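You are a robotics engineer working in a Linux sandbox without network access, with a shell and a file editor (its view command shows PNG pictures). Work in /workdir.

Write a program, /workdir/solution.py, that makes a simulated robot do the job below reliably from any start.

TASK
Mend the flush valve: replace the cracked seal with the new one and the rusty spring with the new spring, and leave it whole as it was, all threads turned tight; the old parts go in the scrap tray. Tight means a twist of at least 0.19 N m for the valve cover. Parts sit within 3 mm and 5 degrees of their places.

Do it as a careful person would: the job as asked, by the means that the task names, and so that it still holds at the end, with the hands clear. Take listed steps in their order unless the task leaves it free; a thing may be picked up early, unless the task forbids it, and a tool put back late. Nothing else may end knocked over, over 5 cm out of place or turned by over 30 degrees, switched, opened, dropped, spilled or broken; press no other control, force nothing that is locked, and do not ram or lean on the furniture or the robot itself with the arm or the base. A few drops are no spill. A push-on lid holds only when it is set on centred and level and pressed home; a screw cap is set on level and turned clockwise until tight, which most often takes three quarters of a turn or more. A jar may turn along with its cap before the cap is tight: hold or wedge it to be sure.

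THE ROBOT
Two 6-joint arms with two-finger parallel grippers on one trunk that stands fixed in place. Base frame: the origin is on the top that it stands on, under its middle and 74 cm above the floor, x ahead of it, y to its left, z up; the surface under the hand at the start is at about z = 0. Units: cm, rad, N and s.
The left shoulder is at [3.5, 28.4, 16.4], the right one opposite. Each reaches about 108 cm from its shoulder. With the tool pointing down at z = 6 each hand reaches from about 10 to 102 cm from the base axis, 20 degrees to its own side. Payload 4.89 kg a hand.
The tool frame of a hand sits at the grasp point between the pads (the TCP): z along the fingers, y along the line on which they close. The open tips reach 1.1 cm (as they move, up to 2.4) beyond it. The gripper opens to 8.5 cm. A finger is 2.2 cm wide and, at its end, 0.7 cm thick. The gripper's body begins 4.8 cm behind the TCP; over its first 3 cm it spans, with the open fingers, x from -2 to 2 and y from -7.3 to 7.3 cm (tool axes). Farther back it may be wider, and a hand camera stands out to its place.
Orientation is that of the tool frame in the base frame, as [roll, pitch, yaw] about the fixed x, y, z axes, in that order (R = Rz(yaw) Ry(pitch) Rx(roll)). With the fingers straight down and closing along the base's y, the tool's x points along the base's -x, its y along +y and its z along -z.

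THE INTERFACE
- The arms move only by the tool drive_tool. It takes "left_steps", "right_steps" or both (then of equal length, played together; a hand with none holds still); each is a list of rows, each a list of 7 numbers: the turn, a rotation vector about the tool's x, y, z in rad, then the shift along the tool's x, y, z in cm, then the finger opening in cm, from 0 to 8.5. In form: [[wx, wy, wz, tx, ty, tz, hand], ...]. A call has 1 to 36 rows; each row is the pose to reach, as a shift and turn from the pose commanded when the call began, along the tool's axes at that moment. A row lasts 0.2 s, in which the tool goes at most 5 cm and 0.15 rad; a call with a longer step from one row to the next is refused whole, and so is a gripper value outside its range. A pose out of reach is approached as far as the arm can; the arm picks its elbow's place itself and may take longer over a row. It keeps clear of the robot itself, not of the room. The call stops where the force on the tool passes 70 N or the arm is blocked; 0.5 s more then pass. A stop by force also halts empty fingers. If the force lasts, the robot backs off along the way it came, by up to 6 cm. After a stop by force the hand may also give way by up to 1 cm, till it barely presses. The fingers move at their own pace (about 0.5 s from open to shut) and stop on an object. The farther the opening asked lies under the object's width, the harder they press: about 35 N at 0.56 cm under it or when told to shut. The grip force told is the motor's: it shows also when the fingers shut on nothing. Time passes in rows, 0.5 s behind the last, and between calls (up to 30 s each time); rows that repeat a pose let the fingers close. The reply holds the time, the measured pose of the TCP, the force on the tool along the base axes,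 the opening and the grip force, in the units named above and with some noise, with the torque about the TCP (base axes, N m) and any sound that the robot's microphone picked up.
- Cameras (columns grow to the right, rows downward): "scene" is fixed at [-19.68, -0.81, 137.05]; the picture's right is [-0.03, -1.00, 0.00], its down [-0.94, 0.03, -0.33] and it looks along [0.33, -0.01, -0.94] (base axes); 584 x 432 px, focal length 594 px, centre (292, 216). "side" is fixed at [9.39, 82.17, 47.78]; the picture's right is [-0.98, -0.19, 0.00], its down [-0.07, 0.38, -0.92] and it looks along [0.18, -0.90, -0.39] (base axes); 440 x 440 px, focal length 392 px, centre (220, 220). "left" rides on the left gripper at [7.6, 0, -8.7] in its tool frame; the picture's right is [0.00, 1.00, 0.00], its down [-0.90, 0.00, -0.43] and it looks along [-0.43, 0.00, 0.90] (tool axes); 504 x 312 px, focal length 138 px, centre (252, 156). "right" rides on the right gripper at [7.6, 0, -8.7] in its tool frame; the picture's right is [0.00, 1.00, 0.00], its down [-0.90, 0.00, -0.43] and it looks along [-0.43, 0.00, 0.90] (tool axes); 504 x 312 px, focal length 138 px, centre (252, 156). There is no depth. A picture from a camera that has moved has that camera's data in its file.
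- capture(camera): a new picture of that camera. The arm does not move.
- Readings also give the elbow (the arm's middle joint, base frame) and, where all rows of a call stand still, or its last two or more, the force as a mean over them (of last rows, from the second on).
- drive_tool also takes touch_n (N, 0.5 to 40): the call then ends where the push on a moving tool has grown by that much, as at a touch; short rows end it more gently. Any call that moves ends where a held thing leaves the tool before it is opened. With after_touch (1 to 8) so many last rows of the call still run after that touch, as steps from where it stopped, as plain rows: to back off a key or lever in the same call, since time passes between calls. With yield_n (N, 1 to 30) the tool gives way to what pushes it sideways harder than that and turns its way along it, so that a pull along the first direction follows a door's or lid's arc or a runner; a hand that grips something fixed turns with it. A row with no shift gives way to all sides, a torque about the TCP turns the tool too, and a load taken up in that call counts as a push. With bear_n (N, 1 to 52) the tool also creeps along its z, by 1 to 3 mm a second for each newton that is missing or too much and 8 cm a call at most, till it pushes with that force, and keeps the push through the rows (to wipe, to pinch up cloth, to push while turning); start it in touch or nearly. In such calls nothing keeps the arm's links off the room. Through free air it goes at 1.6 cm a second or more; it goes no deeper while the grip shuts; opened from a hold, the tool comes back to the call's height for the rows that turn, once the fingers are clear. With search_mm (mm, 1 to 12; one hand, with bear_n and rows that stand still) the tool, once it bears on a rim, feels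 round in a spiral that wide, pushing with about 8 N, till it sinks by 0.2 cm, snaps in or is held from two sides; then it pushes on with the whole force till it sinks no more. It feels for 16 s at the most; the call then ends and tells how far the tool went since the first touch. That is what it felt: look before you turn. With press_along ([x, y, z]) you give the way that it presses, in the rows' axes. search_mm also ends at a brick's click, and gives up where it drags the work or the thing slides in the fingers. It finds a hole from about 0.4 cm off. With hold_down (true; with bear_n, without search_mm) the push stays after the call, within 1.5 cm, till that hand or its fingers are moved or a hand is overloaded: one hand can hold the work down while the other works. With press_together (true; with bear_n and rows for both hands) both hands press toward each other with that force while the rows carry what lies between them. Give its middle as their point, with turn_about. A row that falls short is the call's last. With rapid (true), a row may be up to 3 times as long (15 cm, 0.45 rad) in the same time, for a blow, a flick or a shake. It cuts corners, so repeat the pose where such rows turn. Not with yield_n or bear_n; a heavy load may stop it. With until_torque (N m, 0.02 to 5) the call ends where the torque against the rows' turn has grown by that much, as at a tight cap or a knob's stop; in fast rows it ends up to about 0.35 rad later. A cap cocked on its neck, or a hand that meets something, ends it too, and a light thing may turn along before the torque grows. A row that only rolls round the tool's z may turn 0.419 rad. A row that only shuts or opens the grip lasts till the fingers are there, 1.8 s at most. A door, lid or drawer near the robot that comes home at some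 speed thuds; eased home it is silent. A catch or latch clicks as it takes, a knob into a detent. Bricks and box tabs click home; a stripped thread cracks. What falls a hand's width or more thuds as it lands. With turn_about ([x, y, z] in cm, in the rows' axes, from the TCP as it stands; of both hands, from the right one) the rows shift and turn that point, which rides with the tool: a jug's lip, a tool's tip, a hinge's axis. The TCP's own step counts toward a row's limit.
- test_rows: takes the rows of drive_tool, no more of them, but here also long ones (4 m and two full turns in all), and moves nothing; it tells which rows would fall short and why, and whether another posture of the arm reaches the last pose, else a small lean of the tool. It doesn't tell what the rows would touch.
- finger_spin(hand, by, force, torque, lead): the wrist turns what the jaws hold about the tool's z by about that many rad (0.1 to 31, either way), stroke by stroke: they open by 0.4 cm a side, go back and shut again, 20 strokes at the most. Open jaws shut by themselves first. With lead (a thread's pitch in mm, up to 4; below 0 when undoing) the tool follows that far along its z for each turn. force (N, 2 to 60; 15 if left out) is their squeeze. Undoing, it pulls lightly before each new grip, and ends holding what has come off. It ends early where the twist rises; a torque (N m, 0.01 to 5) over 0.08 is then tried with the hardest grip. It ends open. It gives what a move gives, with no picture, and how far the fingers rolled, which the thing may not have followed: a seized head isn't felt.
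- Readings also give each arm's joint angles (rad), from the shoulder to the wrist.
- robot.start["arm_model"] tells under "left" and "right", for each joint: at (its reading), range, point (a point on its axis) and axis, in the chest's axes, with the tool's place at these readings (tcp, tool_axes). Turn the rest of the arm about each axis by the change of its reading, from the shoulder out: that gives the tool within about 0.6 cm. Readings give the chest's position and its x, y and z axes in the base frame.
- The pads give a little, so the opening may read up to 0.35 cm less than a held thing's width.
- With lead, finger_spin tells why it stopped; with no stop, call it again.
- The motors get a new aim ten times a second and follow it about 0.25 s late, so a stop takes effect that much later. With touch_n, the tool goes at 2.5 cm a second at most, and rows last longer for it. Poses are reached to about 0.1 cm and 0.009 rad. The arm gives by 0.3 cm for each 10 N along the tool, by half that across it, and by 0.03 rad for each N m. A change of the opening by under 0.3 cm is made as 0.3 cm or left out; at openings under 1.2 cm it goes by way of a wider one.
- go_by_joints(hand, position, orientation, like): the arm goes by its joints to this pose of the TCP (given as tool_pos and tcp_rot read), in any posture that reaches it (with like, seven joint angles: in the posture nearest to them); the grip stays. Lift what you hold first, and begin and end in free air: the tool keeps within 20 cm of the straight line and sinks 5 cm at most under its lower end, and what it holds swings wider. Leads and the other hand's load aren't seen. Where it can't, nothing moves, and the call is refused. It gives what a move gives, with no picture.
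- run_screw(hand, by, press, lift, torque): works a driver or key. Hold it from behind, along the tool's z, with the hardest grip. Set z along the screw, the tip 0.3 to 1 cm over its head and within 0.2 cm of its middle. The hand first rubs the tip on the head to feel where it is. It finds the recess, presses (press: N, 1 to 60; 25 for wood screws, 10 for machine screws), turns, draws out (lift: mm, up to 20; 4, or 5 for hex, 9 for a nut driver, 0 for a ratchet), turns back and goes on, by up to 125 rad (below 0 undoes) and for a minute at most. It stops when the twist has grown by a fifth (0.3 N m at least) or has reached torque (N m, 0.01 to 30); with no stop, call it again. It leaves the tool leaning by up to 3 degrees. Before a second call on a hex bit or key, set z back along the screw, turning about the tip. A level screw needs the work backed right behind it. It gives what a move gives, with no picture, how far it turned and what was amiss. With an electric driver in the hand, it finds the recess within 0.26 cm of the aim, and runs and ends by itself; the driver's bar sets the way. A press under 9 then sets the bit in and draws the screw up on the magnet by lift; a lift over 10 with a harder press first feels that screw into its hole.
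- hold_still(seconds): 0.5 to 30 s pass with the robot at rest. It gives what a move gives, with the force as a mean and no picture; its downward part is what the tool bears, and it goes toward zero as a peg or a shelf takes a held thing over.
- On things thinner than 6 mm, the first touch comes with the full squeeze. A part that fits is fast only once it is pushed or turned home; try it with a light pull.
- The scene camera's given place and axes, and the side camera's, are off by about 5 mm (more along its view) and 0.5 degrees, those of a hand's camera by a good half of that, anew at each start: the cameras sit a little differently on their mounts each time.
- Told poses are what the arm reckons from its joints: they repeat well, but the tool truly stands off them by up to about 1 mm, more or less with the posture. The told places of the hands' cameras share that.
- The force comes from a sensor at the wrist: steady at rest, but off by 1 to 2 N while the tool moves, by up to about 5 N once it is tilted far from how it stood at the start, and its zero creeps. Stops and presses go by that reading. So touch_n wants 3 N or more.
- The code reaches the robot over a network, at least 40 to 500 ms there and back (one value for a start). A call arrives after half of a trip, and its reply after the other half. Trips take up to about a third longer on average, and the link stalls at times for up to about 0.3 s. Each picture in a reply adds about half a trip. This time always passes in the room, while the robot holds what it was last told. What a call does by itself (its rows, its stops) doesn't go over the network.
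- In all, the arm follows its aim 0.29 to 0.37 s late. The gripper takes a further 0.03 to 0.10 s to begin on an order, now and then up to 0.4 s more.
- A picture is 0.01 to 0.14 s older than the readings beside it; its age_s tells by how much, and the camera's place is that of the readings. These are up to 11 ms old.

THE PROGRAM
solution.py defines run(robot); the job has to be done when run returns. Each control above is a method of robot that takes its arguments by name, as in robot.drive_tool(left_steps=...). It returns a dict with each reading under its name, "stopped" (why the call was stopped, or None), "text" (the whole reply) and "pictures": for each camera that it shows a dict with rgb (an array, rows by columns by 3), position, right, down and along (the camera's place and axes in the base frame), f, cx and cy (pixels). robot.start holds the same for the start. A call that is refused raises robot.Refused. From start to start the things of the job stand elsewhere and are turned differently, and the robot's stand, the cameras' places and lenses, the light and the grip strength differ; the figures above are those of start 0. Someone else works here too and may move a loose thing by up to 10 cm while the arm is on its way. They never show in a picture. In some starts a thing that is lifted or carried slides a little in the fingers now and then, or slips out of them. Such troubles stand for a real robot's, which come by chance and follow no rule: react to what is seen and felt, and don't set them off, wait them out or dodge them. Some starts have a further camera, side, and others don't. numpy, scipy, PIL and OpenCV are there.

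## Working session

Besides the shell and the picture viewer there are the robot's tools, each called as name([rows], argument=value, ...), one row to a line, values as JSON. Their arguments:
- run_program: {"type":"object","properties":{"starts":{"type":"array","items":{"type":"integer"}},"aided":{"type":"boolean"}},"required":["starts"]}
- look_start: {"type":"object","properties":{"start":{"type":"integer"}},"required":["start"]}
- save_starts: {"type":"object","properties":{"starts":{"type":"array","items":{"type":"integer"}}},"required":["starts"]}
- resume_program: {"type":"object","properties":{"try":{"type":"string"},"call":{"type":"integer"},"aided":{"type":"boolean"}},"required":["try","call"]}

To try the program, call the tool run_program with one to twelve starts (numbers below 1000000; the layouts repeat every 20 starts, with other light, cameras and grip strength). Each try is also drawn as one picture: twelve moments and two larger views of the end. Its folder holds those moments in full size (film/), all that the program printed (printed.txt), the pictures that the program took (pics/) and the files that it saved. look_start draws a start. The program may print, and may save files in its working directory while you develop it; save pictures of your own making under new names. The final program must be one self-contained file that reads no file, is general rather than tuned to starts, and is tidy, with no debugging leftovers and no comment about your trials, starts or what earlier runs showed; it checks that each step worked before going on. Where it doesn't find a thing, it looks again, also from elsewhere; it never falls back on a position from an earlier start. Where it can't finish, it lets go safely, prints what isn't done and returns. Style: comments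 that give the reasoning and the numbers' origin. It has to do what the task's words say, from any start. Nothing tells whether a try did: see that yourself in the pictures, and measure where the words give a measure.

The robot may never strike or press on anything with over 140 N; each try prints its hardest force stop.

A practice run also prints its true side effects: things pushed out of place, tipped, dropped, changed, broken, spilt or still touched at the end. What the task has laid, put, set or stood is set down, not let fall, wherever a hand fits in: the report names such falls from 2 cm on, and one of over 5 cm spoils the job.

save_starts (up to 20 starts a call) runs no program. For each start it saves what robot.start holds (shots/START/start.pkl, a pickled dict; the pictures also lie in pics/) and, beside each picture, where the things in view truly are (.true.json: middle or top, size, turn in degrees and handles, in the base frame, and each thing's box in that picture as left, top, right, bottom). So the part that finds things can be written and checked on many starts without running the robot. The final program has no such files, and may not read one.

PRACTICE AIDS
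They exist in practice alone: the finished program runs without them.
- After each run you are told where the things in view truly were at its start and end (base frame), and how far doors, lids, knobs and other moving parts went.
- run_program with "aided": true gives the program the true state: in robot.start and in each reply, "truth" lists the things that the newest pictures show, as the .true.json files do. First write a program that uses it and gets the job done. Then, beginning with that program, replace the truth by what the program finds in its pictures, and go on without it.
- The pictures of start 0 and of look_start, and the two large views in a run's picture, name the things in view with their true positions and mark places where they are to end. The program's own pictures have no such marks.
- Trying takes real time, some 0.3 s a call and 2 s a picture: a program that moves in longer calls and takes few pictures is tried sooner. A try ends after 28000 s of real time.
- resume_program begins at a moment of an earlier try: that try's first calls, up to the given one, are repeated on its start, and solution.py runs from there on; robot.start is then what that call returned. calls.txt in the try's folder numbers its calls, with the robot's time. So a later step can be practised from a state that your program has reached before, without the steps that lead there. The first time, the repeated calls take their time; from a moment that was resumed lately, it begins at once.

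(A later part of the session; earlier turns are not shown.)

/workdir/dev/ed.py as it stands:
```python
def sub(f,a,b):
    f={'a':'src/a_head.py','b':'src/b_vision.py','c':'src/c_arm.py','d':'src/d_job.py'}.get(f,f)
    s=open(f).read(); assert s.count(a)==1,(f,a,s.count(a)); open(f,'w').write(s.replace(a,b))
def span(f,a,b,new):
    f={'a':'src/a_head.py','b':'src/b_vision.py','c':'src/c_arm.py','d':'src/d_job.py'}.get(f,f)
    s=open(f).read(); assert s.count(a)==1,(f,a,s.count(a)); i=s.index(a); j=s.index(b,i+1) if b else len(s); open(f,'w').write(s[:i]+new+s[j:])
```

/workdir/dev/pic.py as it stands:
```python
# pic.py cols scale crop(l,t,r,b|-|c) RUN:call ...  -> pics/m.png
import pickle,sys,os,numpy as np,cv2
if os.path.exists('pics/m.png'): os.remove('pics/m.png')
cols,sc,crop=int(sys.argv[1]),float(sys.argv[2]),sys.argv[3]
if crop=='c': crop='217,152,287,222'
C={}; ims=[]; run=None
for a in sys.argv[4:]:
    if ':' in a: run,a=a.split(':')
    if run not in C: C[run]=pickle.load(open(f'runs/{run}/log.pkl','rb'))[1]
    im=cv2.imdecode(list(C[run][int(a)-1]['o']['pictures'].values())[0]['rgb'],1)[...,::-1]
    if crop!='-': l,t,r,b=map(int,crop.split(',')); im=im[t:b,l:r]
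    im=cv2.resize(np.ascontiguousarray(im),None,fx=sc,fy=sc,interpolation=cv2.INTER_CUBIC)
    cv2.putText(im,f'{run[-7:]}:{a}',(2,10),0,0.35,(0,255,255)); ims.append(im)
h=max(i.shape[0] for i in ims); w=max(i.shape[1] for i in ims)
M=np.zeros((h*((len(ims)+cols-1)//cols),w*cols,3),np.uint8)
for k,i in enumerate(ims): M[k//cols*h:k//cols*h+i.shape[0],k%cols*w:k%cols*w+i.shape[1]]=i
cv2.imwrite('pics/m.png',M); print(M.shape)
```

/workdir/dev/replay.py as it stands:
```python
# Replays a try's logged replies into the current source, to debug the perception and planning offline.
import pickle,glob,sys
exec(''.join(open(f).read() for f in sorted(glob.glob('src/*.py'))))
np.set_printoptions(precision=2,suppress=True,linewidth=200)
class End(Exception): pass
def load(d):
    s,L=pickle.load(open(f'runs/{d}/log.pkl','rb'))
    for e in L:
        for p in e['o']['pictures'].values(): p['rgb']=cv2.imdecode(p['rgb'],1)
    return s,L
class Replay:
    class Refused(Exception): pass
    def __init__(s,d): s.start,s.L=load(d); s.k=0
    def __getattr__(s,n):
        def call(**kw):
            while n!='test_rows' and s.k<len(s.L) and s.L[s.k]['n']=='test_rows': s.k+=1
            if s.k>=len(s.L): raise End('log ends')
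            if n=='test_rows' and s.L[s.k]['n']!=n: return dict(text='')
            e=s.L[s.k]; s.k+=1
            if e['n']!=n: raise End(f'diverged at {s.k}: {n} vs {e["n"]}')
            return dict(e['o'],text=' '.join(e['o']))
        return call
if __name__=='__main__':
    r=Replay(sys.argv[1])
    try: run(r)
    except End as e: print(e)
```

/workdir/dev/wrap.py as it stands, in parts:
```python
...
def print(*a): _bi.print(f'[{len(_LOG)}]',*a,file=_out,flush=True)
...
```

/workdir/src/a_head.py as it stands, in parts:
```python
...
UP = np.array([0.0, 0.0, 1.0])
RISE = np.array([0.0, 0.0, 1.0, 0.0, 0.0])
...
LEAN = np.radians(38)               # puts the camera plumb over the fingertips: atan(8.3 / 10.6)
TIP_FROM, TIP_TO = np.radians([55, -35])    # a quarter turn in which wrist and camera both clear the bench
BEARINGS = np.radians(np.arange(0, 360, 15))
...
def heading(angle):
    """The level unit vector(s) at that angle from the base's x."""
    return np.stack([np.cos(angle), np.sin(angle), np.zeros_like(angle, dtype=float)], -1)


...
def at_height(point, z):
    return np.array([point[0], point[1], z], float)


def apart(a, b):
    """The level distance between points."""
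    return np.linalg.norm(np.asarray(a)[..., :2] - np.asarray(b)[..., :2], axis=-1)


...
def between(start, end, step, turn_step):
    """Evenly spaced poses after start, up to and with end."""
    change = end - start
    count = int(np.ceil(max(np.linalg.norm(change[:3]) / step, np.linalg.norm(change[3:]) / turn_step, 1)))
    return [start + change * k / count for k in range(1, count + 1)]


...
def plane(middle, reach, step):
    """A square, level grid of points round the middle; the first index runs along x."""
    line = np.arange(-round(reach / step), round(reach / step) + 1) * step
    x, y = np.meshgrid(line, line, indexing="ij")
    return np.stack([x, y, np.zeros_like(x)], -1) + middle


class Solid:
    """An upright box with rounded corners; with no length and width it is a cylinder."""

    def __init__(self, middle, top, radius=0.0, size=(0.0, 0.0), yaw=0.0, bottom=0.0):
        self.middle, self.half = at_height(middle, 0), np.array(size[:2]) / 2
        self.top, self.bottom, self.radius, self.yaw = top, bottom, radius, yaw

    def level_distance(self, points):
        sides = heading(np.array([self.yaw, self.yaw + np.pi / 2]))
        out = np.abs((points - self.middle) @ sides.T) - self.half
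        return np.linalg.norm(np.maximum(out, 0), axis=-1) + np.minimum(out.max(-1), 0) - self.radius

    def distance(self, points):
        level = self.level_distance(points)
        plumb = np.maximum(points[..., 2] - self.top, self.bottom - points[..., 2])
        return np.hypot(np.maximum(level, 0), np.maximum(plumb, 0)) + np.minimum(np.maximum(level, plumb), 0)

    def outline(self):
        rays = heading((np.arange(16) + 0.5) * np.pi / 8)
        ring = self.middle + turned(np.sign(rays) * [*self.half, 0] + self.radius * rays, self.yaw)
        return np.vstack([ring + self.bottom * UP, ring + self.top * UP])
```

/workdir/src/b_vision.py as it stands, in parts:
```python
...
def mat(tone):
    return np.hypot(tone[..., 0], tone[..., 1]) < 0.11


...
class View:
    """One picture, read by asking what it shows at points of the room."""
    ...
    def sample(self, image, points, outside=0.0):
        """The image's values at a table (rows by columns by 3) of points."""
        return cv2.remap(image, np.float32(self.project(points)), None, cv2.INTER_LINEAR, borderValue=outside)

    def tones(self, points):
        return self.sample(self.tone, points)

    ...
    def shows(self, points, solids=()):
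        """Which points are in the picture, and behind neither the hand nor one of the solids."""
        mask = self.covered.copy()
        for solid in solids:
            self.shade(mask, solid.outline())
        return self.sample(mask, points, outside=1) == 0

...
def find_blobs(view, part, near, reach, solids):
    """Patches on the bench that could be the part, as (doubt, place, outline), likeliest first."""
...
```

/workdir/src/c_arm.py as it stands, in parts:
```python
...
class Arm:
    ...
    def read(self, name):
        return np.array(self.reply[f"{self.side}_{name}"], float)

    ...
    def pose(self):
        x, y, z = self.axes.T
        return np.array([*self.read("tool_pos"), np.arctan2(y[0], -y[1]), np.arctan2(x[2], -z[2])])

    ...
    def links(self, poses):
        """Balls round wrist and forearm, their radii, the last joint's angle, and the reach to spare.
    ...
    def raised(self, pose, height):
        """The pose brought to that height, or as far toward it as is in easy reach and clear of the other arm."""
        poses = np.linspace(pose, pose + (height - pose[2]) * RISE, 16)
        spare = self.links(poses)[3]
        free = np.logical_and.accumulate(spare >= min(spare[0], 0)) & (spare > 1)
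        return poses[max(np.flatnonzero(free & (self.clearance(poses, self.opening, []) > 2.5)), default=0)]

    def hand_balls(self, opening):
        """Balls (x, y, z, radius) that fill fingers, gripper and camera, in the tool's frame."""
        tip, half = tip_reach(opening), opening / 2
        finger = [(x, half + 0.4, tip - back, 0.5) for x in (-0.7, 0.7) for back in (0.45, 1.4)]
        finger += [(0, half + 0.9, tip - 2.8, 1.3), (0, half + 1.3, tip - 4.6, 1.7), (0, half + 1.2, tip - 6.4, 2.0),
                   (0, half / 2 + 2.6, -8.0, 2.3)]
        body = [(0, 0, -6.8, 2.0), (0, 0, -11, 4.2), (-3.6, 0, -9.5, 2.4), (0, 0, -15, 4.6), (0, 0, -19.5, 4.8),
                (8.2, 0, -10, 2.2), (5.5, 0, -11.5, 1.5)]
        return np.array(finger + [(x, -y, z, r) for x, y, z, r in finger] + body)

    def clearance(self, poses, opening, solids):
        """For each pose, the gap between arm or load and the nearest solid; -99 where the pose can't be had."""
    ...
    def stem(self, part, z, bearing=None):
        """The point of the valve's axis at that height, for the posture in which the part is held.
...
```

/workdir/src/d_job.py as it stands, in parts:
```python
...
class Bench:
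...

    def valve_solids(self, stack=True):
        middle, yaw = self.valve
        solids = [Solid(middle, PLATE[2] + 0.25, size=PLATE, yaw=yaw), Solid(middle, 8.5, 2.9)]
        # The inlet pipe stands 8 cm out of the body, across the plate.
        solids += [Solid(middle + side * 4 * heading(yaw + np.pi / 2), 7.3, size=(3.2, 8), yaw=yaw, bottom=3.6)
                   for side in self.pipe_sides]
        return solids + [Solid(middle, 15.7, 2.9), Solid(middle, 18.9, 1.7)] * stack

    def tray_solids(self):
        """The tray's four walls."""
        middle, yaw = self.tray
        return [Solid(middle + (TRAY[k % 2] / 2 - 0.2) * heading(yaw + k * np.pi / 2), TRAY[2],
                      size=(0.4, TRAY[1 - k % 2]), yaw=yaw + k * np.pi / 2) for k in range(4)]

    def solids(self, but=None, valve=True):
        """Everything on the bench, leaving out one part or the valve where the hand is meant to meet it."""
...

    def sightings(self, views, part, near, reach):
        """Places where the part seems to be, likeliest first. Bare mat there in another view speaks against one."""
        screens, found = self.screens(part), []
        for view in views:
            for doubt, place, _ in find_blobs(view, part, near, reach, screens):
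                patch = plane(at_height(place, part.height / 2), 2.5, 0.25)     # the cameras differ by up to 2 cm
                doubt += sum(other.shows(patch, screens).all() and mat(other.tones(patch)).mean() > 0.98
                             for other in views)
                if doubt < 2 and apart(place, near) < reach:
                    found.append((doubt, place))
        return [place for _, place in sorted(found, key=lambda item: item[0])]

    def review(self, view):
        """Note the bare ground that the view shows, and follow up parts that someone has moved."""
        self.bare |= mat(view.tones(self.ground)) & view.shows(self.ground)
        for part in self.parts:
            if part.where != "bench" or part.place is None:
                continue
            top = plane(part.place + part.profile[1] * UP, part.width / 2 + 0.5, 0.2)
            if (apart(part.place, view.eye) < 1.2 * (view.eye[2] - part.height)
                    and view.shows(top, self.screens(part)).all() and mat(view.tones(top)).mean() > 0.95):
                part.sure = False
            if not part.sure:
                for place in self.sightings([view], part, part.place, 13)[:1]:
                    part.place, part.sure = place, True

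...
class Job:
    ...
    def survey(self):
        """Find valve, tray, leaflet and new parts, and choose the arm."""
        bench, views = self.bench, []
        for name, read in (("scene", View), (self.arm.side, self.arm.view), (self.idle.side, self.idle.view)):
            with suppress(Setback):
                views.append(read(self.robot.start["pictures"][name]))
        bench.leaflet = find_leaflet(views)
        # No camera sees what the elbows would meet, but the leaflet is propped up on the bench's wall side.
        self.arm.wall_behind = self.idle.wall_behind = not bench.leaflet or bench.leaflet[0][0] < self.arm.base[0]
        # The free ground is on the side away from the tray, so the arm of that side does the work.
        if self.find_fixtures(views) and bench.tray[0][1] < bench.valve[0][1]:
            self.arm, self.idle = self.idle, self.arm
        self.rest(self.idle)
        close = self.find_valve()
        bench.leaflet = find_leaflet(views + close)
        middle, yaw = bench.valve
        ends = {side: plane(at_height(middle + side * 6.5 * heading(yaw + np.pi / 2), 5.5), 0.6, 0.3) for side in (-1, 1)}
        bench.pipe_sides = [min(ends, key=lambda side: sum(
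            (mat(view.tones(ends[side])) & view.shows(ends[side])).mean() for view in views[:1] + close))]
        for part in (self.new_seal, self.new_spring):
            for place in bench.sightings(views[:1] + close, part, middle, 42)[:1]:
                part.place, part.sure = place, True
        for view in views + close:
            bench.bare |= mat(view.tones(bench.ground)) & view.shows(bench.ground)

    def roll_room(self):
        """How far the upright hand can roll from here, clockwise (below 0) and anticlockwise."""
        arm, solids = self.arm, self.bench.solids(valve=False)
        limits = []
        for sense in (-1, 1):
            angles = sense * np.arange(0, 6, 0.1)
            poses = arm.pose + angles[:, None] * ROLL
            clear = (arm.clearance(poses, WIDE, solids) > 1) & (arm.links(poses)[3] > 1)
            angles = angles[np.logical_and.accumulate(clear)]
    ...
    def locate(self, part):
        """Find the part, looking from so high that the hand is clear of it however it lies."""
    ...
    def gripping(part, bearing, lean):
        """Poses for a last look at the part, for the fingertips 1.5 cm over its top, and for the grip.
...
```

```bash
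cd /workdir && python dev/show.py 019_start28 208 220 "new spr" | cut -c1-200; python dev/show.py 019_start28 536 550 "new spr" | cut -c1-200;  python dev/show.py 019_start45 294 304 "cover" | cut -c1-200; python dev/show.py 019_start45 915 936 "cover" | cut -c1-200; python - <<'E'
import pickle
for d,a in (('019_start28',540),('019_start45',922)):
    s,L=pickle.load(open(f'/workdir/runs/{d}/log.pkl','rb'))
    for k,e in list(enumerate(L,1))[a:a+5]:
        if e['n']=='test_rows': print(k,e['st'][-4:],str(e['o'])[:500])
E
```

```text
209 409s _mv/move  (12.04 -8.99 21.88) y2.62 F(0.5 0.8 -2.1) T(-0.07 0.23 0.09) g 1.86 40.6   new sprin(11.3 -8.6 20.1)-108
210 412s approach/_mv  (16.46 -2.94 21.87) y-2.23 F(-1.0 1.2 -1.0) T(-0.23 -0.06 0.17) g 8.51 0.1  {'heard': 'thud'} new sprin(-1.6 -3.3 1.0)94
211 414s _mv/set_fingers  (16.46 -2.94 21.86) y-2.23 F(-1.0 1.1 -0.9) T(-0.23 -0.06 0.17) g 0.0 32.7   new sprin(-1.7 -3.4 0.9)97
212 416s release/set_fingers  (16.46 -2.94 21.86) y-2.23 F(-1.1 1.1 -0.9) T(-0.22 -0.09 0.17) g 3.27 0.1   new sprin(-1.7 -3.4 0.9)97
213 417s _mv/move  (16.46 -2.94 21.86) y-2.23 F(-1.1 1.2 -1.2) T(-0.25 -0.06 0.17) g 3.27 0.0   new sprin(-1.7 -3.4 0.9)97
215 420s _mv/move  (19.77 3.08 25.29) y-2.09 F(0.5 -0.7 -0.7) T(0.10 0.06 0.00) g 8.51 0.0   new sprin(-1.7 -3.4 0.9)97
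216 421s settle/set_fingers  (19.77 3.08 25.29) y-2.09 F(0.2 -0.9 -0.8) T(0.13 0.01 0.00) g 8.51 0.0   new sprin(-1.7 -3.4 0.9)97
217 capture right attempt/fetch/locate/leads/look_down/look new sprin(-1.7 -3.4 0.9)97
219 427s _mv/move  (5.51 15.61 13.50) y2.09 F(1.1 -0.4 -0.8) T(0.08 0.18 0.09) g 8.51 0.1   new sprin(-1.7 -3.4 0.9)97
220 428s settle/set_fingers  (5.52 15.61 13.49) y2.09 F(1.0 -0.2 -0.7) T(0.04 0.17 0.09) g 8.51 0.0   new sprin(-1.7 -3.4 0.9)97
544 818s _mv/move  (-9.82 6.91 13.48) y-2.62 F(0.2 1.4 -1.6) T(-0.27 0.18 0.15) g 8.51 0.1   
545 819s _mv/move  (-9.82 6.91 13.48) y-2.62 F(0.2 1.4 -1.4) T(-0.26 0.17 0.15) g 8.51 0.0   
546 820s _mv/move  (-9.82 6.91 13.48) y-2.62 F(0.0 1.6 -1.5) T(-0.29 0.16 0.17) g 8.51 0.0   
547 822s _mv/move  (-9.82 6.91 13.48) y-2.62 F(0.1 1.5 -1.6) T(-0.29 0.16 0.17) g 8.51 0.0   
548 823s _mv/move  (-9.82 6.91 13.48) y-2.62 F(0.2 1.6 -1.5) T(-0.29 0.17 0.17) g 8.51 0.1   
549 824s _mv/move  (-9.86 6.96 13.46) y-2.61 F(0.2 1.8 -1.6) T(-0.30 0.17 0.18) g 8.51 0.0   
550 825s _mv/move  (-9.86 6.96 13.47) y-2.61 F(-0.1 1.8 -1.5) T(-0.30 0.13 0.20) g 8.51 0.0   
294 521s _mv/move  (33.86 -11.89 11.84) y-2.10 F(0.9 0.5 -2.8) T(-0.06 0.13 0.01) g 5.56 32.1   valve cov(33.8 -11.9 9.4)80
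296 523s _mv/move  (33.83 -11.89 33.51) y-2.10 F(0.7 0.5 -3.0) T(-0.06 0.11 -0.01) g 5.56 31.6   valve cov(33.8 -11.9 31.1)80
297 525s approach/_mv  (21.69 -1.79 33.63) y-1.66 F(1.4 -0.5 -0.4) T(0.09 0.20 0.02) g 8.47 0.1  {'heard': 'thud'} valve cov(-0.4 -15.2 3.4)-103
298 526s _mv/set_fingers  (21.71 -1.81 33.62) y-1.66 F(1.6 -0.6 -0.4) T(0.09 0.22 0.02) g 0.0 25.6   valve cov(-4.9 -31.8 2.8)-101
299 528s release/set_fingers  (21.71 -1.81 33.62) y-1.66 F(1.5 -0.3 -0.5) T(0.05 0.20 0.02) g 6.96 0.0   valve cov(-5.5 -34.4 2.8)-101
300 529s _mv/move  (21.71 -1.81 33.62) y-1.66 F(1.5 -0.3 -0.6) T(0.05 0.19 0.02) g 6.96 0.1   valve cov(-5.5 -34.4 2.8)-101
302 532s _mv/move  (21.72 5.70 25.33) y-1.57 F(1.0 0.6 -0.3) T(-0.09 0.14 0.03) g 8.5 0.1   valve cov(-5.5 -34.4 2.8)-101
303 533s settle/set_fingers  (21.71 5.73 25.32) y-1.57 F(1.0 0.6 -0.3) T(-0.08 0.14 0.03) g 8.5 0.1   valve cov(-5.5 -34.4 2.8)-101
304 capture right attempt/fetch/locate/leads/look_down/look valve cov(-5.5 -34.4 2.8)-101
922 1145s _mv/move  (-17.40 1.59 16.36) y-0.26 F(-0.3 0.6 -0.2) T(-0.09 -0.02 0.01) g 8.5 0.0   valve cov(-5.7 -34.5 2.7)-101
923 1146s settle/set_fingers  (-17.40 1.59 16.36) y-0.26 F(-0.3 0.5 -0.2) T(-0.08 -0.02 0.02) g 8.5 0.1   valve cov(-5.7 -34.5 2.7)-101
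924 capture left attempt/fetch/locate/look_down/look valve cov(-5.7 -34.5 2.7)-101
925 1148s _mv/move  (-17.40 1.59 16.36) y-0.26 F(-0.1 0.8 -0.2) T(-0.12 -0.01 0.01) g 8.5 0.1   valve cov(-5.7 -34.5 2.7)-101
927 1149s _mv/move  (-17.40 1.59 16.36) y-0.26 F(-0.3 0.7 -0.4) T(-0.10 -0.02 0.02) g 8.5 0.1   valve cov(-5.7 -34.5 2.7)-101
929 1150s _mv/move  (-17.40 1.59 16.36) y-0.26 F(-0.2 0.4 -0.3) T(-0.06 -0.01 0.01) g 8.5 0.0   valve cov(-5.7 -34.5 2.7)-101
931 1151s _mv/move  (-17.40 1.59 16.36) y-0.26 F(-0.3 0.3 -0.3) T(-0.04 -0.03 0.01) g 8.5 0.0   valve cov(-5.7 -34.5 2.7)-101
933 1153s _mv/move  (-17.39 1.60 16.35) y-0.27 F(-0.3 0.3 -0.3) T(-0.05 -0.03 0.02) g 8.5 0.2   valve cov(-5.7 -34.5 2.7)-101
935 1154s _mv/move  (-17.40 1.60 16.36) y-0.27 F(-0.4 0.3 -0.3) T(-0.05 -0.04 0.02) g 8.5 0.0   valve cov(-5.7 -34.5 2.7)-101
541 ['sweep', 'look_down', 'approach', 'reaches'] {'stopped': None, 'right hand would fall short': "row 2, 3, 4, 5, 6, 7, 8, 9, 10 (row 2: the arm would meet the robot's body; short by 13.3 cm and 0.332 rad; another posture of the arm reaches the last pose)", 'truth': [{'name': 'new seal', 'centre': [19.4, 0.0, 9.0], 'size': [4.0, 3.8, 1.0], 'yaw': -81.0, 'tilt': 0, 'foot_top_z': [8.5, 9.5]}, {'name': 'piston', 'centre': [19.3, 0.1, 10.2], 'size': [3.7, 3.5, 1.4], 'yaw': -89.0, 'tilt': 0, 'foot_top_z': [9.5, 10.9]}, {'name': 'strainer', 'centre
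542 ['sweep', 'look_down', 'approach', 'reaches'] {'stopped': None, 'right hand would fall short': "row 2, 3, 4, 5, 6, 7, 8 (row 2: the arm would meet the robot's body; short by 20.0 cm and 0.489 rad; another posture of the arm reaches the last pose)", 'truth': [{'name': 'new seal', 'centre': [19.4, 0.0, 9.0], 'size': [4.0, 3.8, 1.0], 'yaw': -81.0, 'tilt': 0, 'foot_top_z': [8.5, 9.5]}, {'name': 'piston', 'centre': [19.3, 0.1, 10.2], 'size': [3.7, 3.5, 1.4], 'yaw': -89.0, 'tilt': 0, 'foot_top_z': [9.5, 10.9]}, {'name': 'strainer', 'centre': [19.
543 ['sweep', 'look_down', 'approach', 'reaches'] {'stopped': None, 'right hand would fall short': "row 2, 3, 4, 5, 6, 7, 8, 9 (row 2: the arm would meet the robot's body; short by 15.3 cm and 0.175 rad; another posture of the arm reaches the last pose)", 'truth': [{'name': 'new seal', 'centre': [19.4, 0.0, 9.0], 'size': [4.0, 3.8, 1.0], 'yaw': -81.0, 'tilt': 0, 'foot_top_z': [8.5, 9.5]}, {'name': 'piston', 'centre': [19.3, 0.1, 10.2], 'size': [3.7, 3.5, 1.4], 'yaw': -89.0, 'tilt': 0, 'foot_top_z': [9.5, 10.9]}, {'name': 'strainer', 'centre': [
926 ['rest', 'go', 'approach', 'reaches'] {'stopped': None, 'left hand would fall short': "row 1, 2, 3, 4, 5, 6, 7, 8, 9, 10, 11, 12, 13, 14 (row 1: the arm would meet the robot's body; short by 21.5 cm and 0.0 rad; another posture of the arm reaches the last pose)", 'truth': [{'name': 'new seal', 'centre': [19.3, 0.1, 9.0], 'size': [4.0, 3.8, 1.0], 'yaw': -106.0, 'tilt': 0, 'foot_top_z': [8.5, 9.5]}, {'name': 'piston', 'centre': [19.3, 0.1, 10.2], 'size': [3.7, 3.5, 1.4], 'yaw': -15.0, 'tilt': 0, 'foot_top_z': [9.5, 10.9]}, {'name': 's
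```

```bash
cd /workdir && cat > /tmp/e.py <<'E'
exec(open('dev/ed.py').read())
span('c','''        poses = np.linspace(pose, pose + (height - pose[2]) * RISE, 16)''','''    def hand_balls''','''        poses = np.linspace(pose, pose + (height - pose[2]) * RISE, 16)
        spare, gap = self.links(poses)[3], self.clearance(poses, self.opening, [])
        free = np.logical_and.accumulate(spare >= min(spare[0], 0)) & (spare > 1)
        return poses[max(np.flatnonzero(free & (gap > np.clip(gap[0] - 0.3, 0.2, 2.5))), default=0)]

''')
span('d','''    def sightings(self''','''    def review(''','''    def sightings(self, views, part, near, reach):
        """Places where the part seems to be, likeliest first. Other views speak for a place or, with bare mat, against it."""
        screens, found = self.screens(part), []
        blobs = [blob for view in views for blob in find_blobs(view, part, near, reach, screens)]
        for doubt, place, _ in blobs:
            patch = plane(at_height(place, part.height / 2), 2.5, 0.25)     # the cameras differ by up to 2 cm
            doubt += sum(view.shows(patch, screens).all() and mat(view.tones(patch)).mean() > 0.98 for view in views)
            if doubt < 2 and apart(place, near) < reach:
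                found.append((doubt - 0.4 * sum(apart(place, blob[1]) < 2 for blob in blobs), place))
        return [place for _, place in sorted(found, key=lambda item: item[0])]

''')
sub('d','''        for part in (self.new_seal, self.new_spring):
            for place in bench.sightings(views[:1] + close, part, middle, 42)[:1]:
                part.place, part.sure = place, True
        for view in views + close:
            bench.bare |= mat(view.tones(bench.ground)) & view.shows(bench.ground)
''','''        for view in views + close:
            bench.bare |= mat(view.tones(bench.ground)) & view.shows(bench.ground)
        # The new parts are found now, so that nothing is set down in their way.
        for part in (self.new_seal, self.new_spring):
            places = bench.sightings(views[:1] + close, part, middle, 42)
            if len(places) > 1 and apart(places[0], places[1]) < 2:
                part.place, part.sure = places[0], True
            else:
                with suppress(Setback):
                    self.locate(part)
''')
E
python /tmp/e.py; cat > dev/survey.py <<'E'
# Checks the survey against the truth on logged tries.
import sys,io,contextlib,json,re,os
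exec(open('dev/replay.py').read().split("if __name__")[0])
cv2.setNumThreads(1)
for d in sys.argv[1:]:
    d=os.path.basename(d.rstrip('/'))
    try: r=Replay(d)
    except Exception as e: continue
    k=int(d.split('start')[1])%20
    T={}
    for f in glob.glob(f'shots/{k}/pics/*.true.json'): T.update({t['name']:t for t in json.load(open(f))['things']})
    out=[]
    j=Job(r); b=j.bench; osg=b.sightings
    def sg(views,part,near,reach):
        o=osg(views,part,near,reach); t=T[part.name]['centre'] if part.name in T else [99,99]
        out.append(part.name[4:]+' '+''.join('o' if apart(p,t)<2.2 else 'x' for p in o[:7]))
        return o
    b.sightings=sg; j.locate=lambda p:out.append('LOC')
    try: j.survey()
    except (End,GiveUp) as e: out.append(str(e))
    print(d,j.arm.side,out,'pipe',b.pipe_sides,'leaf',None if not b.leaflet or 'leaflet' not in T else round(float(apart(b.leaflet[0],T['leaflet']['centre'])),1),'tray',None if not b.tray else round(float(apart(b.tray[0],T['scrap']['top'])),1),flush=True)
E
(timeout 550 python dev/survey.py runs/019* runs/016* > /tmp/s1.txt 2>&1 &) ; timeout 550 python dev/survey.py runs/017* runs/018* ; sleep 20; cat /tmp/s1.txt
```

```text
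017_start0 right ['seal ooooo', 'spring ooooxxx'] pipe [-1] leaf 2.6 tray 0.9
017_start1 right ['seal oooo', 'spring oooooxx'] pipe [-1] leaf 2.8 tray 0.5
017_start12 right ['seal oxo', 'LOC', 'spring ooxxxxx', 'LOC'] pipe [-1] leaf 2.1 tray 1.6
017_start14 right ['seal ooooo', 'spring ooooxxx'] pipe [-1] leaf 2.4 tray 1.6
017_start16 left ['seal ooooox', 'spring oooooxx'] pipe [1] leaf None tray 0.3
017_start19 right ['seal ooooo', 'spring ooooxxx'] pipe [-1] leaf 2.2 tray 0.5
017_start3 right ['seal oooo', 'spring oooooxx'] pipe [-1] leaf 2.9 tray 0.3
017_start4 right ['seal oooox', 'spring oooooxx'] pipe [-1] leaf 2.0 tray 0.9
017_start6 right ['seal ooooo', 'spring oooooxx'] pipe [-1] leaf 2.2 tray 0.7
017_start7 right ['seal oooo', 'spring oooooxx'] pipe [-1] leaf 3.0 tray 0.9
017_start8 right ['seal oooox', 'spring oooooxx'] pipe [-1] leaf 2.3 tray 1.3
017_start9 right ['seal ooooo', 'spring oooooxx'] pipe [-1] leaf 2.0 tray 0.9
018_start14 right ['seal ooooo', 'spring ooooxxx'] pipe [-1] leaf 2.4 tray 1.6
018_start16 left ['seal ooooox', 'spring oooooxx'] pipe [1] leaf None tray 0.3
018_start20 right ['seal ooooo', 'spring ooooxxx'] pipe [-1] leaf 1.7 tray 1.2
018_start21 right ['seal oooo', 'spring oooooxx'] pipe [-1] leaf 1.8 tray 0.5
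018_start22 right ['seal ooooo', 'spring ooooxxx'] pipe [-1] leaf 3.0 tray 1.2
018_start24 right ['seal oooox', 'spring ooooxox'] pipe [-1] leaf 2.6 tray 1.2
018_start25 right ['seal ooooo', 'spring oooooxx'] pipe [-1] leaf 2.1 tray 0.9
018_start26 right ['seal ooooo', 'spring oooooxx'] pipe [-1] leaf 2.6 tray 0.5
018_start33 right ['seal ooooo', 'spring oooxxxx'] pipe [-1] leaf 2.7 tray 0.7
018_start35 right ['seal ooooo', 'spring ooooxxx'] pipe [-1] leaf None tray 0.9
018_start37 right ['seal ooooox', 'spring ooooxxx'] pipe [-1] leaf 3.0 tray 0.5
018_start38 right ['seal oooo', 'spring ooooxxx'] pipe [-1] leaf 2.6 tray 0.3
019_start28 right ['seal oooox', 'spring oooooxx'] pipe [-1] leaf 2.3 tray 0.5
019_start29 right ['seal ooooo', 'spring oooooxx'] pipe [-1] leaf 2.9 tray 1.0
019_start30 right ['seal ooooo', 'spring ooooxxx'] pipe [-1] leaf 1.9 tray 0.9
019_start32 right ['seal ooo', 'spring oooxxxx'] pipe [-1] leaf 2.1 tray 0.7
019_start34 right ['seal ooooo', 'spring oooooxx'] pipe [-1] leaf 2.4 tray 0.7
019_start40 right ['seal ooooo', 'spring ooooxxx'] pipe [-1] leaf 1.7 tray 1.7
019_start41 right ['seal ooo', 'spring ooooxxx'] pipe [-1] leaf 3.0 tray 1.0
019_start42 right ['seal ooooo', 'spring ooooxxx'] pipe [-1] leaf 3.0 tray 1.0
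019_start44 right ['seal oooox', 'spring oooooxx'] pipe [-1] leaf 2.9 tray 0.5
019_start45 right ['seal ooooox', 'spring oooxxxx'] pipe [-1] leaf 1.7 tray 1.6
019_start46 right ['seal oooox', 'spring oooooxx'] pipe [-1] leaf 2.3 tray 0.9
019_start55 right ['seal ooooo', 'spring oooooxx'] pipe [-1] leaf None tray 1.3
016_start1 right ['diverged at 9: drive_tool vs capture'] pipe (-1, 1) leaf 2.8 tray 0.5
016_start10 right ['diverged at 9: drive_tool vs capture'] pipe (-1, 1) leaf 2.9 tray 0.2
016_start11 right ['diverged at 9: drive_tool vs capture'] pipe (-1, 1) leaf 2.3 tray 0.9
016_start12 right ['diverged at 9: drive_tool vs capture'] pipe (-1, 1) leaf 2.1 tray 1.6
016_start14 right ['diverged at 9: drive_tool vs capture'] pipe (-1, 1) leaf 2.4 tray 1.6
016_start15 right ['diverged at 9: drive_tool vs capture'] pipe (-1, 1) leaf None tray 1.3
016_start2 right ['diverged at 9: drive_tool vs capture'] pipe (-1, 1) leaf 2.3 tray 1.0
016_start4 right ['diverged at 9: drive_tool vs capture'] pipe (-1, 1) leaf 2.0 tray 0.9
016_start5 right ['diverged at 9: drive_tool vs capture'] pipe (-1, 1) leaf 2.6 tray 0.7
016_start6 right ['diverged at 9: drive_tool vs capture'] pipe (-1, 1) leaf 2.2 tray 0.7
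016_start8 right ['diverged at 9: drive_tool vs capture'] pipe (-1, 1) leaf 2.3 tray 1.3
016_start9 right ['diverged at 9: drive_tool vs capture'] pipe (-1, 1) leaf 2.0 tray 0.9
```

```bash
cd /workdir && cat > /tmp/r5.py <<'E'
import sys
exec(open('dev/replay.py').read().split("if __name__")[0])
r=Replay('019_start30'); j=Job(r); j.survey(); b=j.bench; arm=j.arm; part=j.new_spring
part.place=np.array([30.6,-9.6,0])
def test():
    for lean in (LEAN,0,LEAN/2,TIP_FROM):
        out=[]
        for bearing in BEARINGS:
            poses=j.gripping(part,bearing,lean)
            dense=np.array(poses[:1]+[p for a,c in zip(poses,poses[1:]) for p in between(a,c,2.5,0.3)])
            over=np.array([poses[0]+rise*RISE for rise in np.arange(0,max(22-poses[0][2],1),4)])
            out.append(arm.clearance(np.vstack([dense,over]),part.opening,b.solids(part)).min())
        print(round(lean,2),np.round(out,1))
test()
for p,pl in ((j.cover,(38,-18)),(j.button,(24.1,-19.1)),(j.retainer,(26.7,7))): p.where='bench'; p.place=at_height(pl,0); p.sure=True
test()
part.lying=0.3
print([ (k,e['st'][-3:],[v[:150] for q,v in e['o'].items() if 'short' in q]) for k,e in enumerate(r.L,1) if e['n']=='test_rows' and 246<k<275])
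E
timeout 300 python /tmp/r5.py; grep "sees the new spring" runs/019_start30/log.txt
```

```text
0.66 [ -3.7  -2.3 -99.  -99.  -99.  -99.   -0.7  -0.5  -0.3   0.1   0.2  -0.3  -1.2  -2.   -2.2  -3.2  -3.2  -2.8  -2.2  -3.6  -4.9  -5.9  -6.2  -4.6]
0 [ -2.9  -2.3 -99.   -0.9  -0.7  -0.8  -0.7  -0.8  -1.8  -3.9  -4.1  -2.1  -1.7  -1.6  -1.4  -1.4  -1.7  -1.9  -2.1  -2.7  -4.4  -3.8  -3.8  -4.6]
0.33 [ -2.8  -2.4 -99.   -0.5  -0.7  -0.7  -0.7  -0.4  -0.6  -1.1  -1.1  -1.   -1.7  -2.1  -2.3  -2.2  -1.9  -1.4  -2.2  -2.8  -3.1  -4.1  -4.4  -3.2]
0.96 [ -3.4  -1.5 -99.  -99.  -99.  -99.   -0.7  -0.6  -0.4  -0.   -0.6  -3.6  -4.8  -4.9  -3.7  -2.5  -3.   -3.2  -3.2  -3.1  -4.7  -4.5  -4.7  -4.6]
0.66 [ -3.7  -2.3 -99.  -99.  -99.  -99.   -0.7  -0.5  -2.6  -2.7  -1.5  -0.4  -1.2  -2.   -2.2  -3.2  -3.2  -2.8  -2.2  -3.6  -4.9  -5.9  -6.2  -4.6]
0 [ -2.9  -2.3 -99.   -0.9  -0.7  -0.8  -0.7  -0.8  -1.8  -3.9  -4.1  -2.1  -1.7  -1.6  -1.4  -1.4  -1.7  -1.9  -2.1  -2.7  -4.4  -3.8  -3.8  -4.6]
0.33 [ -2.8  -2.4 -99.   -0.5  -0.7  -0.7  -0.7  -0.4  -0.6  -1.1  -1.1  -1.   -1.7  -2.1  -2.3  -2.2  -1.9  -1.4  -2.2  -2.8  -3.1  -4.1  -4.4  -3.2]
0.96 [ -3.4  -1.5 -99.  -99.  -99.  -99.   -1.1  -2.4  -3.7  -4.5  -3.3  -3.6  -4.8  -4.9  -3.7  -2.5  -3.   -3.2  -3.2  -3.1  -4.7  -4.5  -4.7  -4.6]
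[(250, ['go', 'approach', 'reaches'], []), (254, ['go', 'approach', 'reaches'], []), (256, ['gauge', 'roll_room', 'reaches'], []), (257, ['gauge', 'roll_room', 'reaches'], []), (270, ['look_down', 'approach', 'reaches'], [])]
[248]   sees the new spring at [30.45 -9.49], doubt 0.39 clear 0.72 0 None
[273]   sees the new spring at [30.59 -9.25], doubt 0.28 clear 0.82 0 None
[282]   sees the new spring at [30.48 -9.49], doubt 0.21 clear 0.73 0 None
[291]   sees the new spring at [30.51 -9.27], doubt 0.07 clear 0.78 0 None
[300]   sees the new spring at [30.46 -9.48], doubt 0.17 clear 0.73 0 None
[309]   sees the new spring at [30.52 -9.29], doubt 0.09 clear 0.80 0 None
[318]   sees the new spring at [30.5  -9.51], doubt 0.13 clear 0.73 0 None
[327]   sees the new spring at [30.52 -9.3 ], doubt 0.10 clear 0.79 0 None
[336]   sees the new spring at [30.47 -9.5 ], doubt 0.35 clear 0.74 0 None
[345]   sees the new spring at [30.53 -9.25], doubt 0.09 clear 0.80 0 None
```

```bash
cd /workdir && python dev/pic.py 2 3 152,60,352,240 019_start30:248 273 13 19
```

```text
(1080, 1200, 3)
```

View /workdir/pics/m.png

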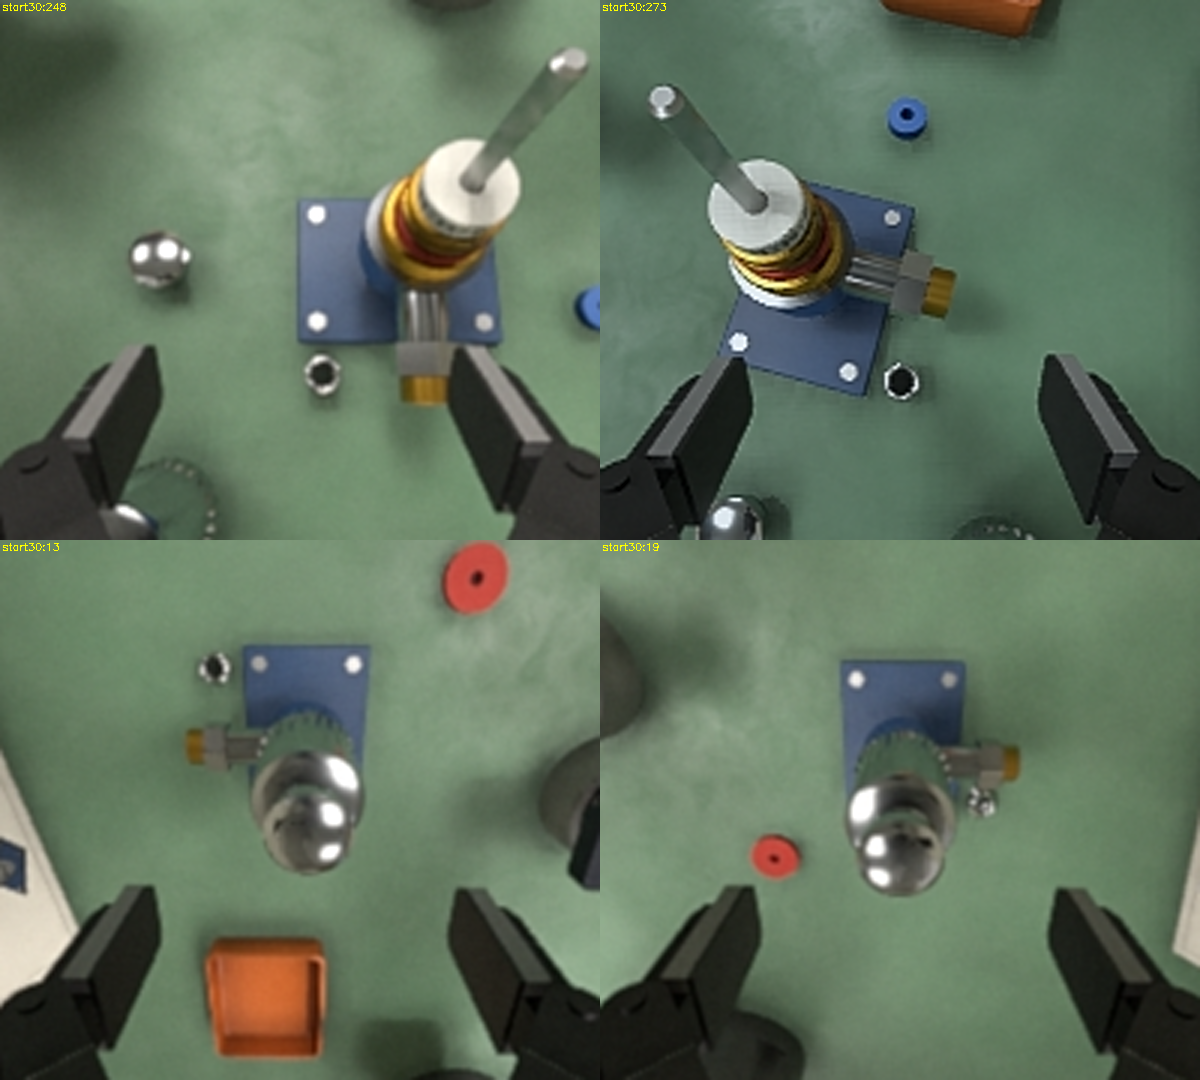

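```bash
cd /workdir && cat > /tmp/r6.py <<'E'
import sys
exec(open('dev/replay.py').read().split("if __name__")[0])
s,L=load('019_start30')
# side-on rectified views of the vertical plane through the pipe's axis, and a level one
best=[]
for k,e in enumerate(L,1):
    if e['n']=='capture':
        p=list(e['o']['pictures'].values())[0]; d=np.array(p['position'])-[30,-5,5.5]
        best.append((abs(d[2])/abs(d[1]),k,np.round(p['position'])))
print(sorted(best)[:6])
ims=[]
xs,zs=np.meshgrid(np.arange(20,35,0.04),np.arange(10,0,-0.04))
for _,k,_ in [b for b in sorted(best) if b[2][2]<30][:3]:
    p=list(L[k-1]['o']['pictures'].values())[0]; v=View(p)
    ims.append(v.sample(p['rgb'],np.stack([xs,xs*0-5,zs],-1)))
for k,z in ((248,5),(273,5),(13,5)):
    p=list(L[k-1]['o']['pictures'].values())[0]; v=View(p)
    ims.append(v.sample(p['rgb'],np.stack([xs,zs-10,zs*0+z],-1)))
for im in ims: im[::25,::25]=255; im[1::25,::25]=255; im[::25,1::25]=255
cv2.imwrite('pics/m.png',np.vstack([np.hstack(ims[:3]),np.hstack(ims[3:])])[...,::-1])
E
python /tmp/r6.py
```

```text
[(np.float64(0.582727537074731), 244, array([ -16., -108.,   66.])), (np.float64(0.6174880763116057), 236, array([22., 26., 25.])), (np.float64(0.6788321167883212), 83, array([38., 25., 26.])), (np.float64(0.6956817409044543), 160, array([37., 24., 26.])), (np.float64(0.7114191900766144), 168, array([29., 22., 25.])), (np.float64(0.7236255572065379), 91, array([27., 22., 25.]))]
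```

View /workdir/pics/m.png

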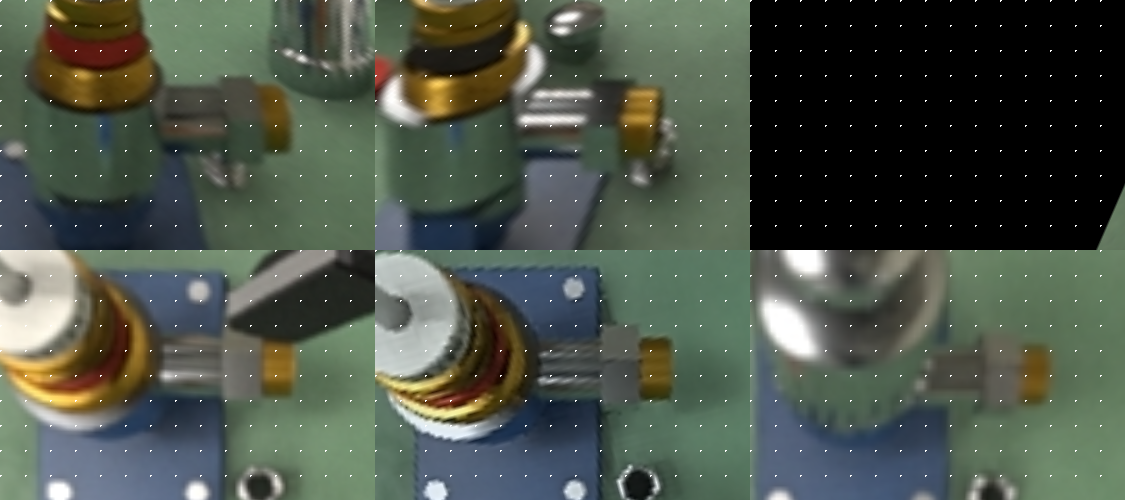

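```bash
cd /workdir && cat > /tmp/e.py <<'E'
exec(open('dev/ed.py').read())
span('a','''class Solid:''','''    def outline''','''class Solid:
    """An upright box whose corners are rounded by radius, its rims by bevel; with no size, a cylinder."""

    def __init__(self, middle, top, radius=0.0, size=(0.0, 0.0), yaw=0.0, bottom=0.0, bevel=0.0):
        self.middle, self.half = at_height(middle, 0), np.array(size[:2]) / 2
        self.top, self.bottom, self.radius, self.yaw, self.bevel = top, bottom, radius, yaw, bevel

    def level_distance(self, points):
        sides = heading(np.array([self.yaw, self.yaw + np.pi / 2]))
        out = np.abs((points - self.middle) @ sides.T) - self.half
        return np.linalg.norm(np.maximum(out, 0), axis=-1) + np.minimum(out.max(-1), 0) - self.radius

    def distance(self, points):
        level = self.level_distance(points) + self.bevel
        plumb = np.maximum(points[..., 2] - self.top, self.bottom - points[..., 2]) + self.bevel
        inside = np.minimum(np.maximum(level, plumb), 0)
        return np.hypot(np.maximum(level, 0), np.maximum(plumb, 0)) + inside - self.bevel

''')
span('d','''        # The inlet pipe stands 8 cm''','''        return solids + [Solid(middle, 15.7''','''        # The inlet pipe, 2.9 cm thick at its nut, lies across the plate and ends 7.4 cm from the stem.
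        solids += [Solid(middle + side * 3.7 * heading(yaw + np.pi / 2), 6.7, 1.2, (0.5, 5), yaw, bottom=3.7, bevel=1.2)
                   for side in self.pipe_sides]
''')
sub('d','''def valve_solids(self, stack=True):''','''def valve_solids(self):''')
sub('d','''Solid(middle, 18.9, 1.7)] * stack''','''Solid(middle, 18.9, 1.7)]''')
E
python /tmp/e.py; grep -n "valve_solids" src/*.py; cat > /tmp/r7.py <<'E'
import sys
exec(open('dev/replay.py').read().split("if __name__")[0])
r=Replay('019_start30'); j=Job(r); j.survey(); b=j.bench; arm=j.arm
b.leaflet=None
for p in b.parts: p.sure=False
S=b.valve_solids()+b.tray_solids(); arm.other=[]
def best(part,extra,up):
    P=[];
    for lean in (LEAN,0,LEAN/2,TIP_FROM):
        for bearing in BEARINGS:
            poses=[p+up*RISE for p in j.gripping(part,bearing,lean)]
            P.append(poses+[(poses[1]+poses[2])/2]+[poses[1]+k*RISE for k in (3,6,10,14)])
    P=np.array(P); return arm.clearance(P.reshape(-1,5),part.width+extra,S).reshape(len(P),-1).min(1).max()
for part in (j.new_spring,j.new_seal,j.cover,j.button)[int(sys.argv[1])::2]:
    print(part.name)
    for x in np.arange(12,-9,-1.0):
        line=''
        for y in list(np.arange(0,11,1.0))+[None]+list(np.arange(15,20,1.0)):
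            if y is None: line+='|'; continue
            part.place=b.valve[0]+[x,y,0]
            if min(s.distance(part.place+z*UP) for s in S for z in (0.1,part.height/2,part.height))<part.width/2: line+=' '; continue
            line+='.' if best(part,1.4,0)>0.15 else 'n' if best(part,0.7,0)>0.15 else 'h' if best(part,0.7,1.0*(part.height>1.5))>0.15 else 'X'
        print(line)
E
(timeout 500 python /tmp/r7.py 0 > /tmp/m0.txt &); timeout 500 python /tmp/r7.py 1 > /tmp/m1.txt; sleep 5; paste <(head -22 /tmp/m0.txt) <(tail -22 /tmp/m0.txt) <(head -22 /tmp/m1.txt) <(tail -22 /tmp/m1.txt)
```

```text
src/d_job.py:22:    def valve_solids(self):
src/d_job.py:42:            solids += self.valve_solids()
new spring	valve cover	new seal	push button
...........|.....	...........|.... 	...........|.....	...........|.....
...........|.....	...........|...  	...........|.... 	...........|.....
...........|.....	  .........|...  	...........|.... 	...........|.... 
...........|.....	   ........|...  	...........|.... 	...........|.... 
...........|....h	    .......|...  	...........|.... 	...........|.... 
...........|....h	        ...|...  	...........|.... 	  .........|.... 
...........|....h	         ..|...  	        ...|.... 	       ....|.... 
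       ....|....h	         ..|...  	        ...|.... 	        ...|.... 
       ....|....h	         ..|...  	        ...|.... 	        ...|.... 
       ....|....h	         ..|...  	        ...|.... 	        ...|.... 
       ....|....h	         ..|...  	        ...|.... 	        ...|.... 
       ....|....h	         ..|...  	        ...|.... 	        ...|.... 
       ....|....h	         ..|...  	        ...|.... 	        ...|.... 
       ....|.....	         ..|...  	        ...|.... 	        ...|.... 
       ....|.....	         ..|...  	        ...|.... 	        ...|.... 
       ....|.....	         ..|.... 	        ...|.....	        ...|.....
       ....|.....	         ..|.....	        ...|.....	        ...|.....
       ....|.....	         ..|.....	        ...|.....	        ...|.....
...........|.....	         ..|.....	        ...|.....	       ....|.....
...........|.....	        ...|.....	...........|.....	...........|.....
...........|.....	...........|.....	...........|.....	...........|.....
```

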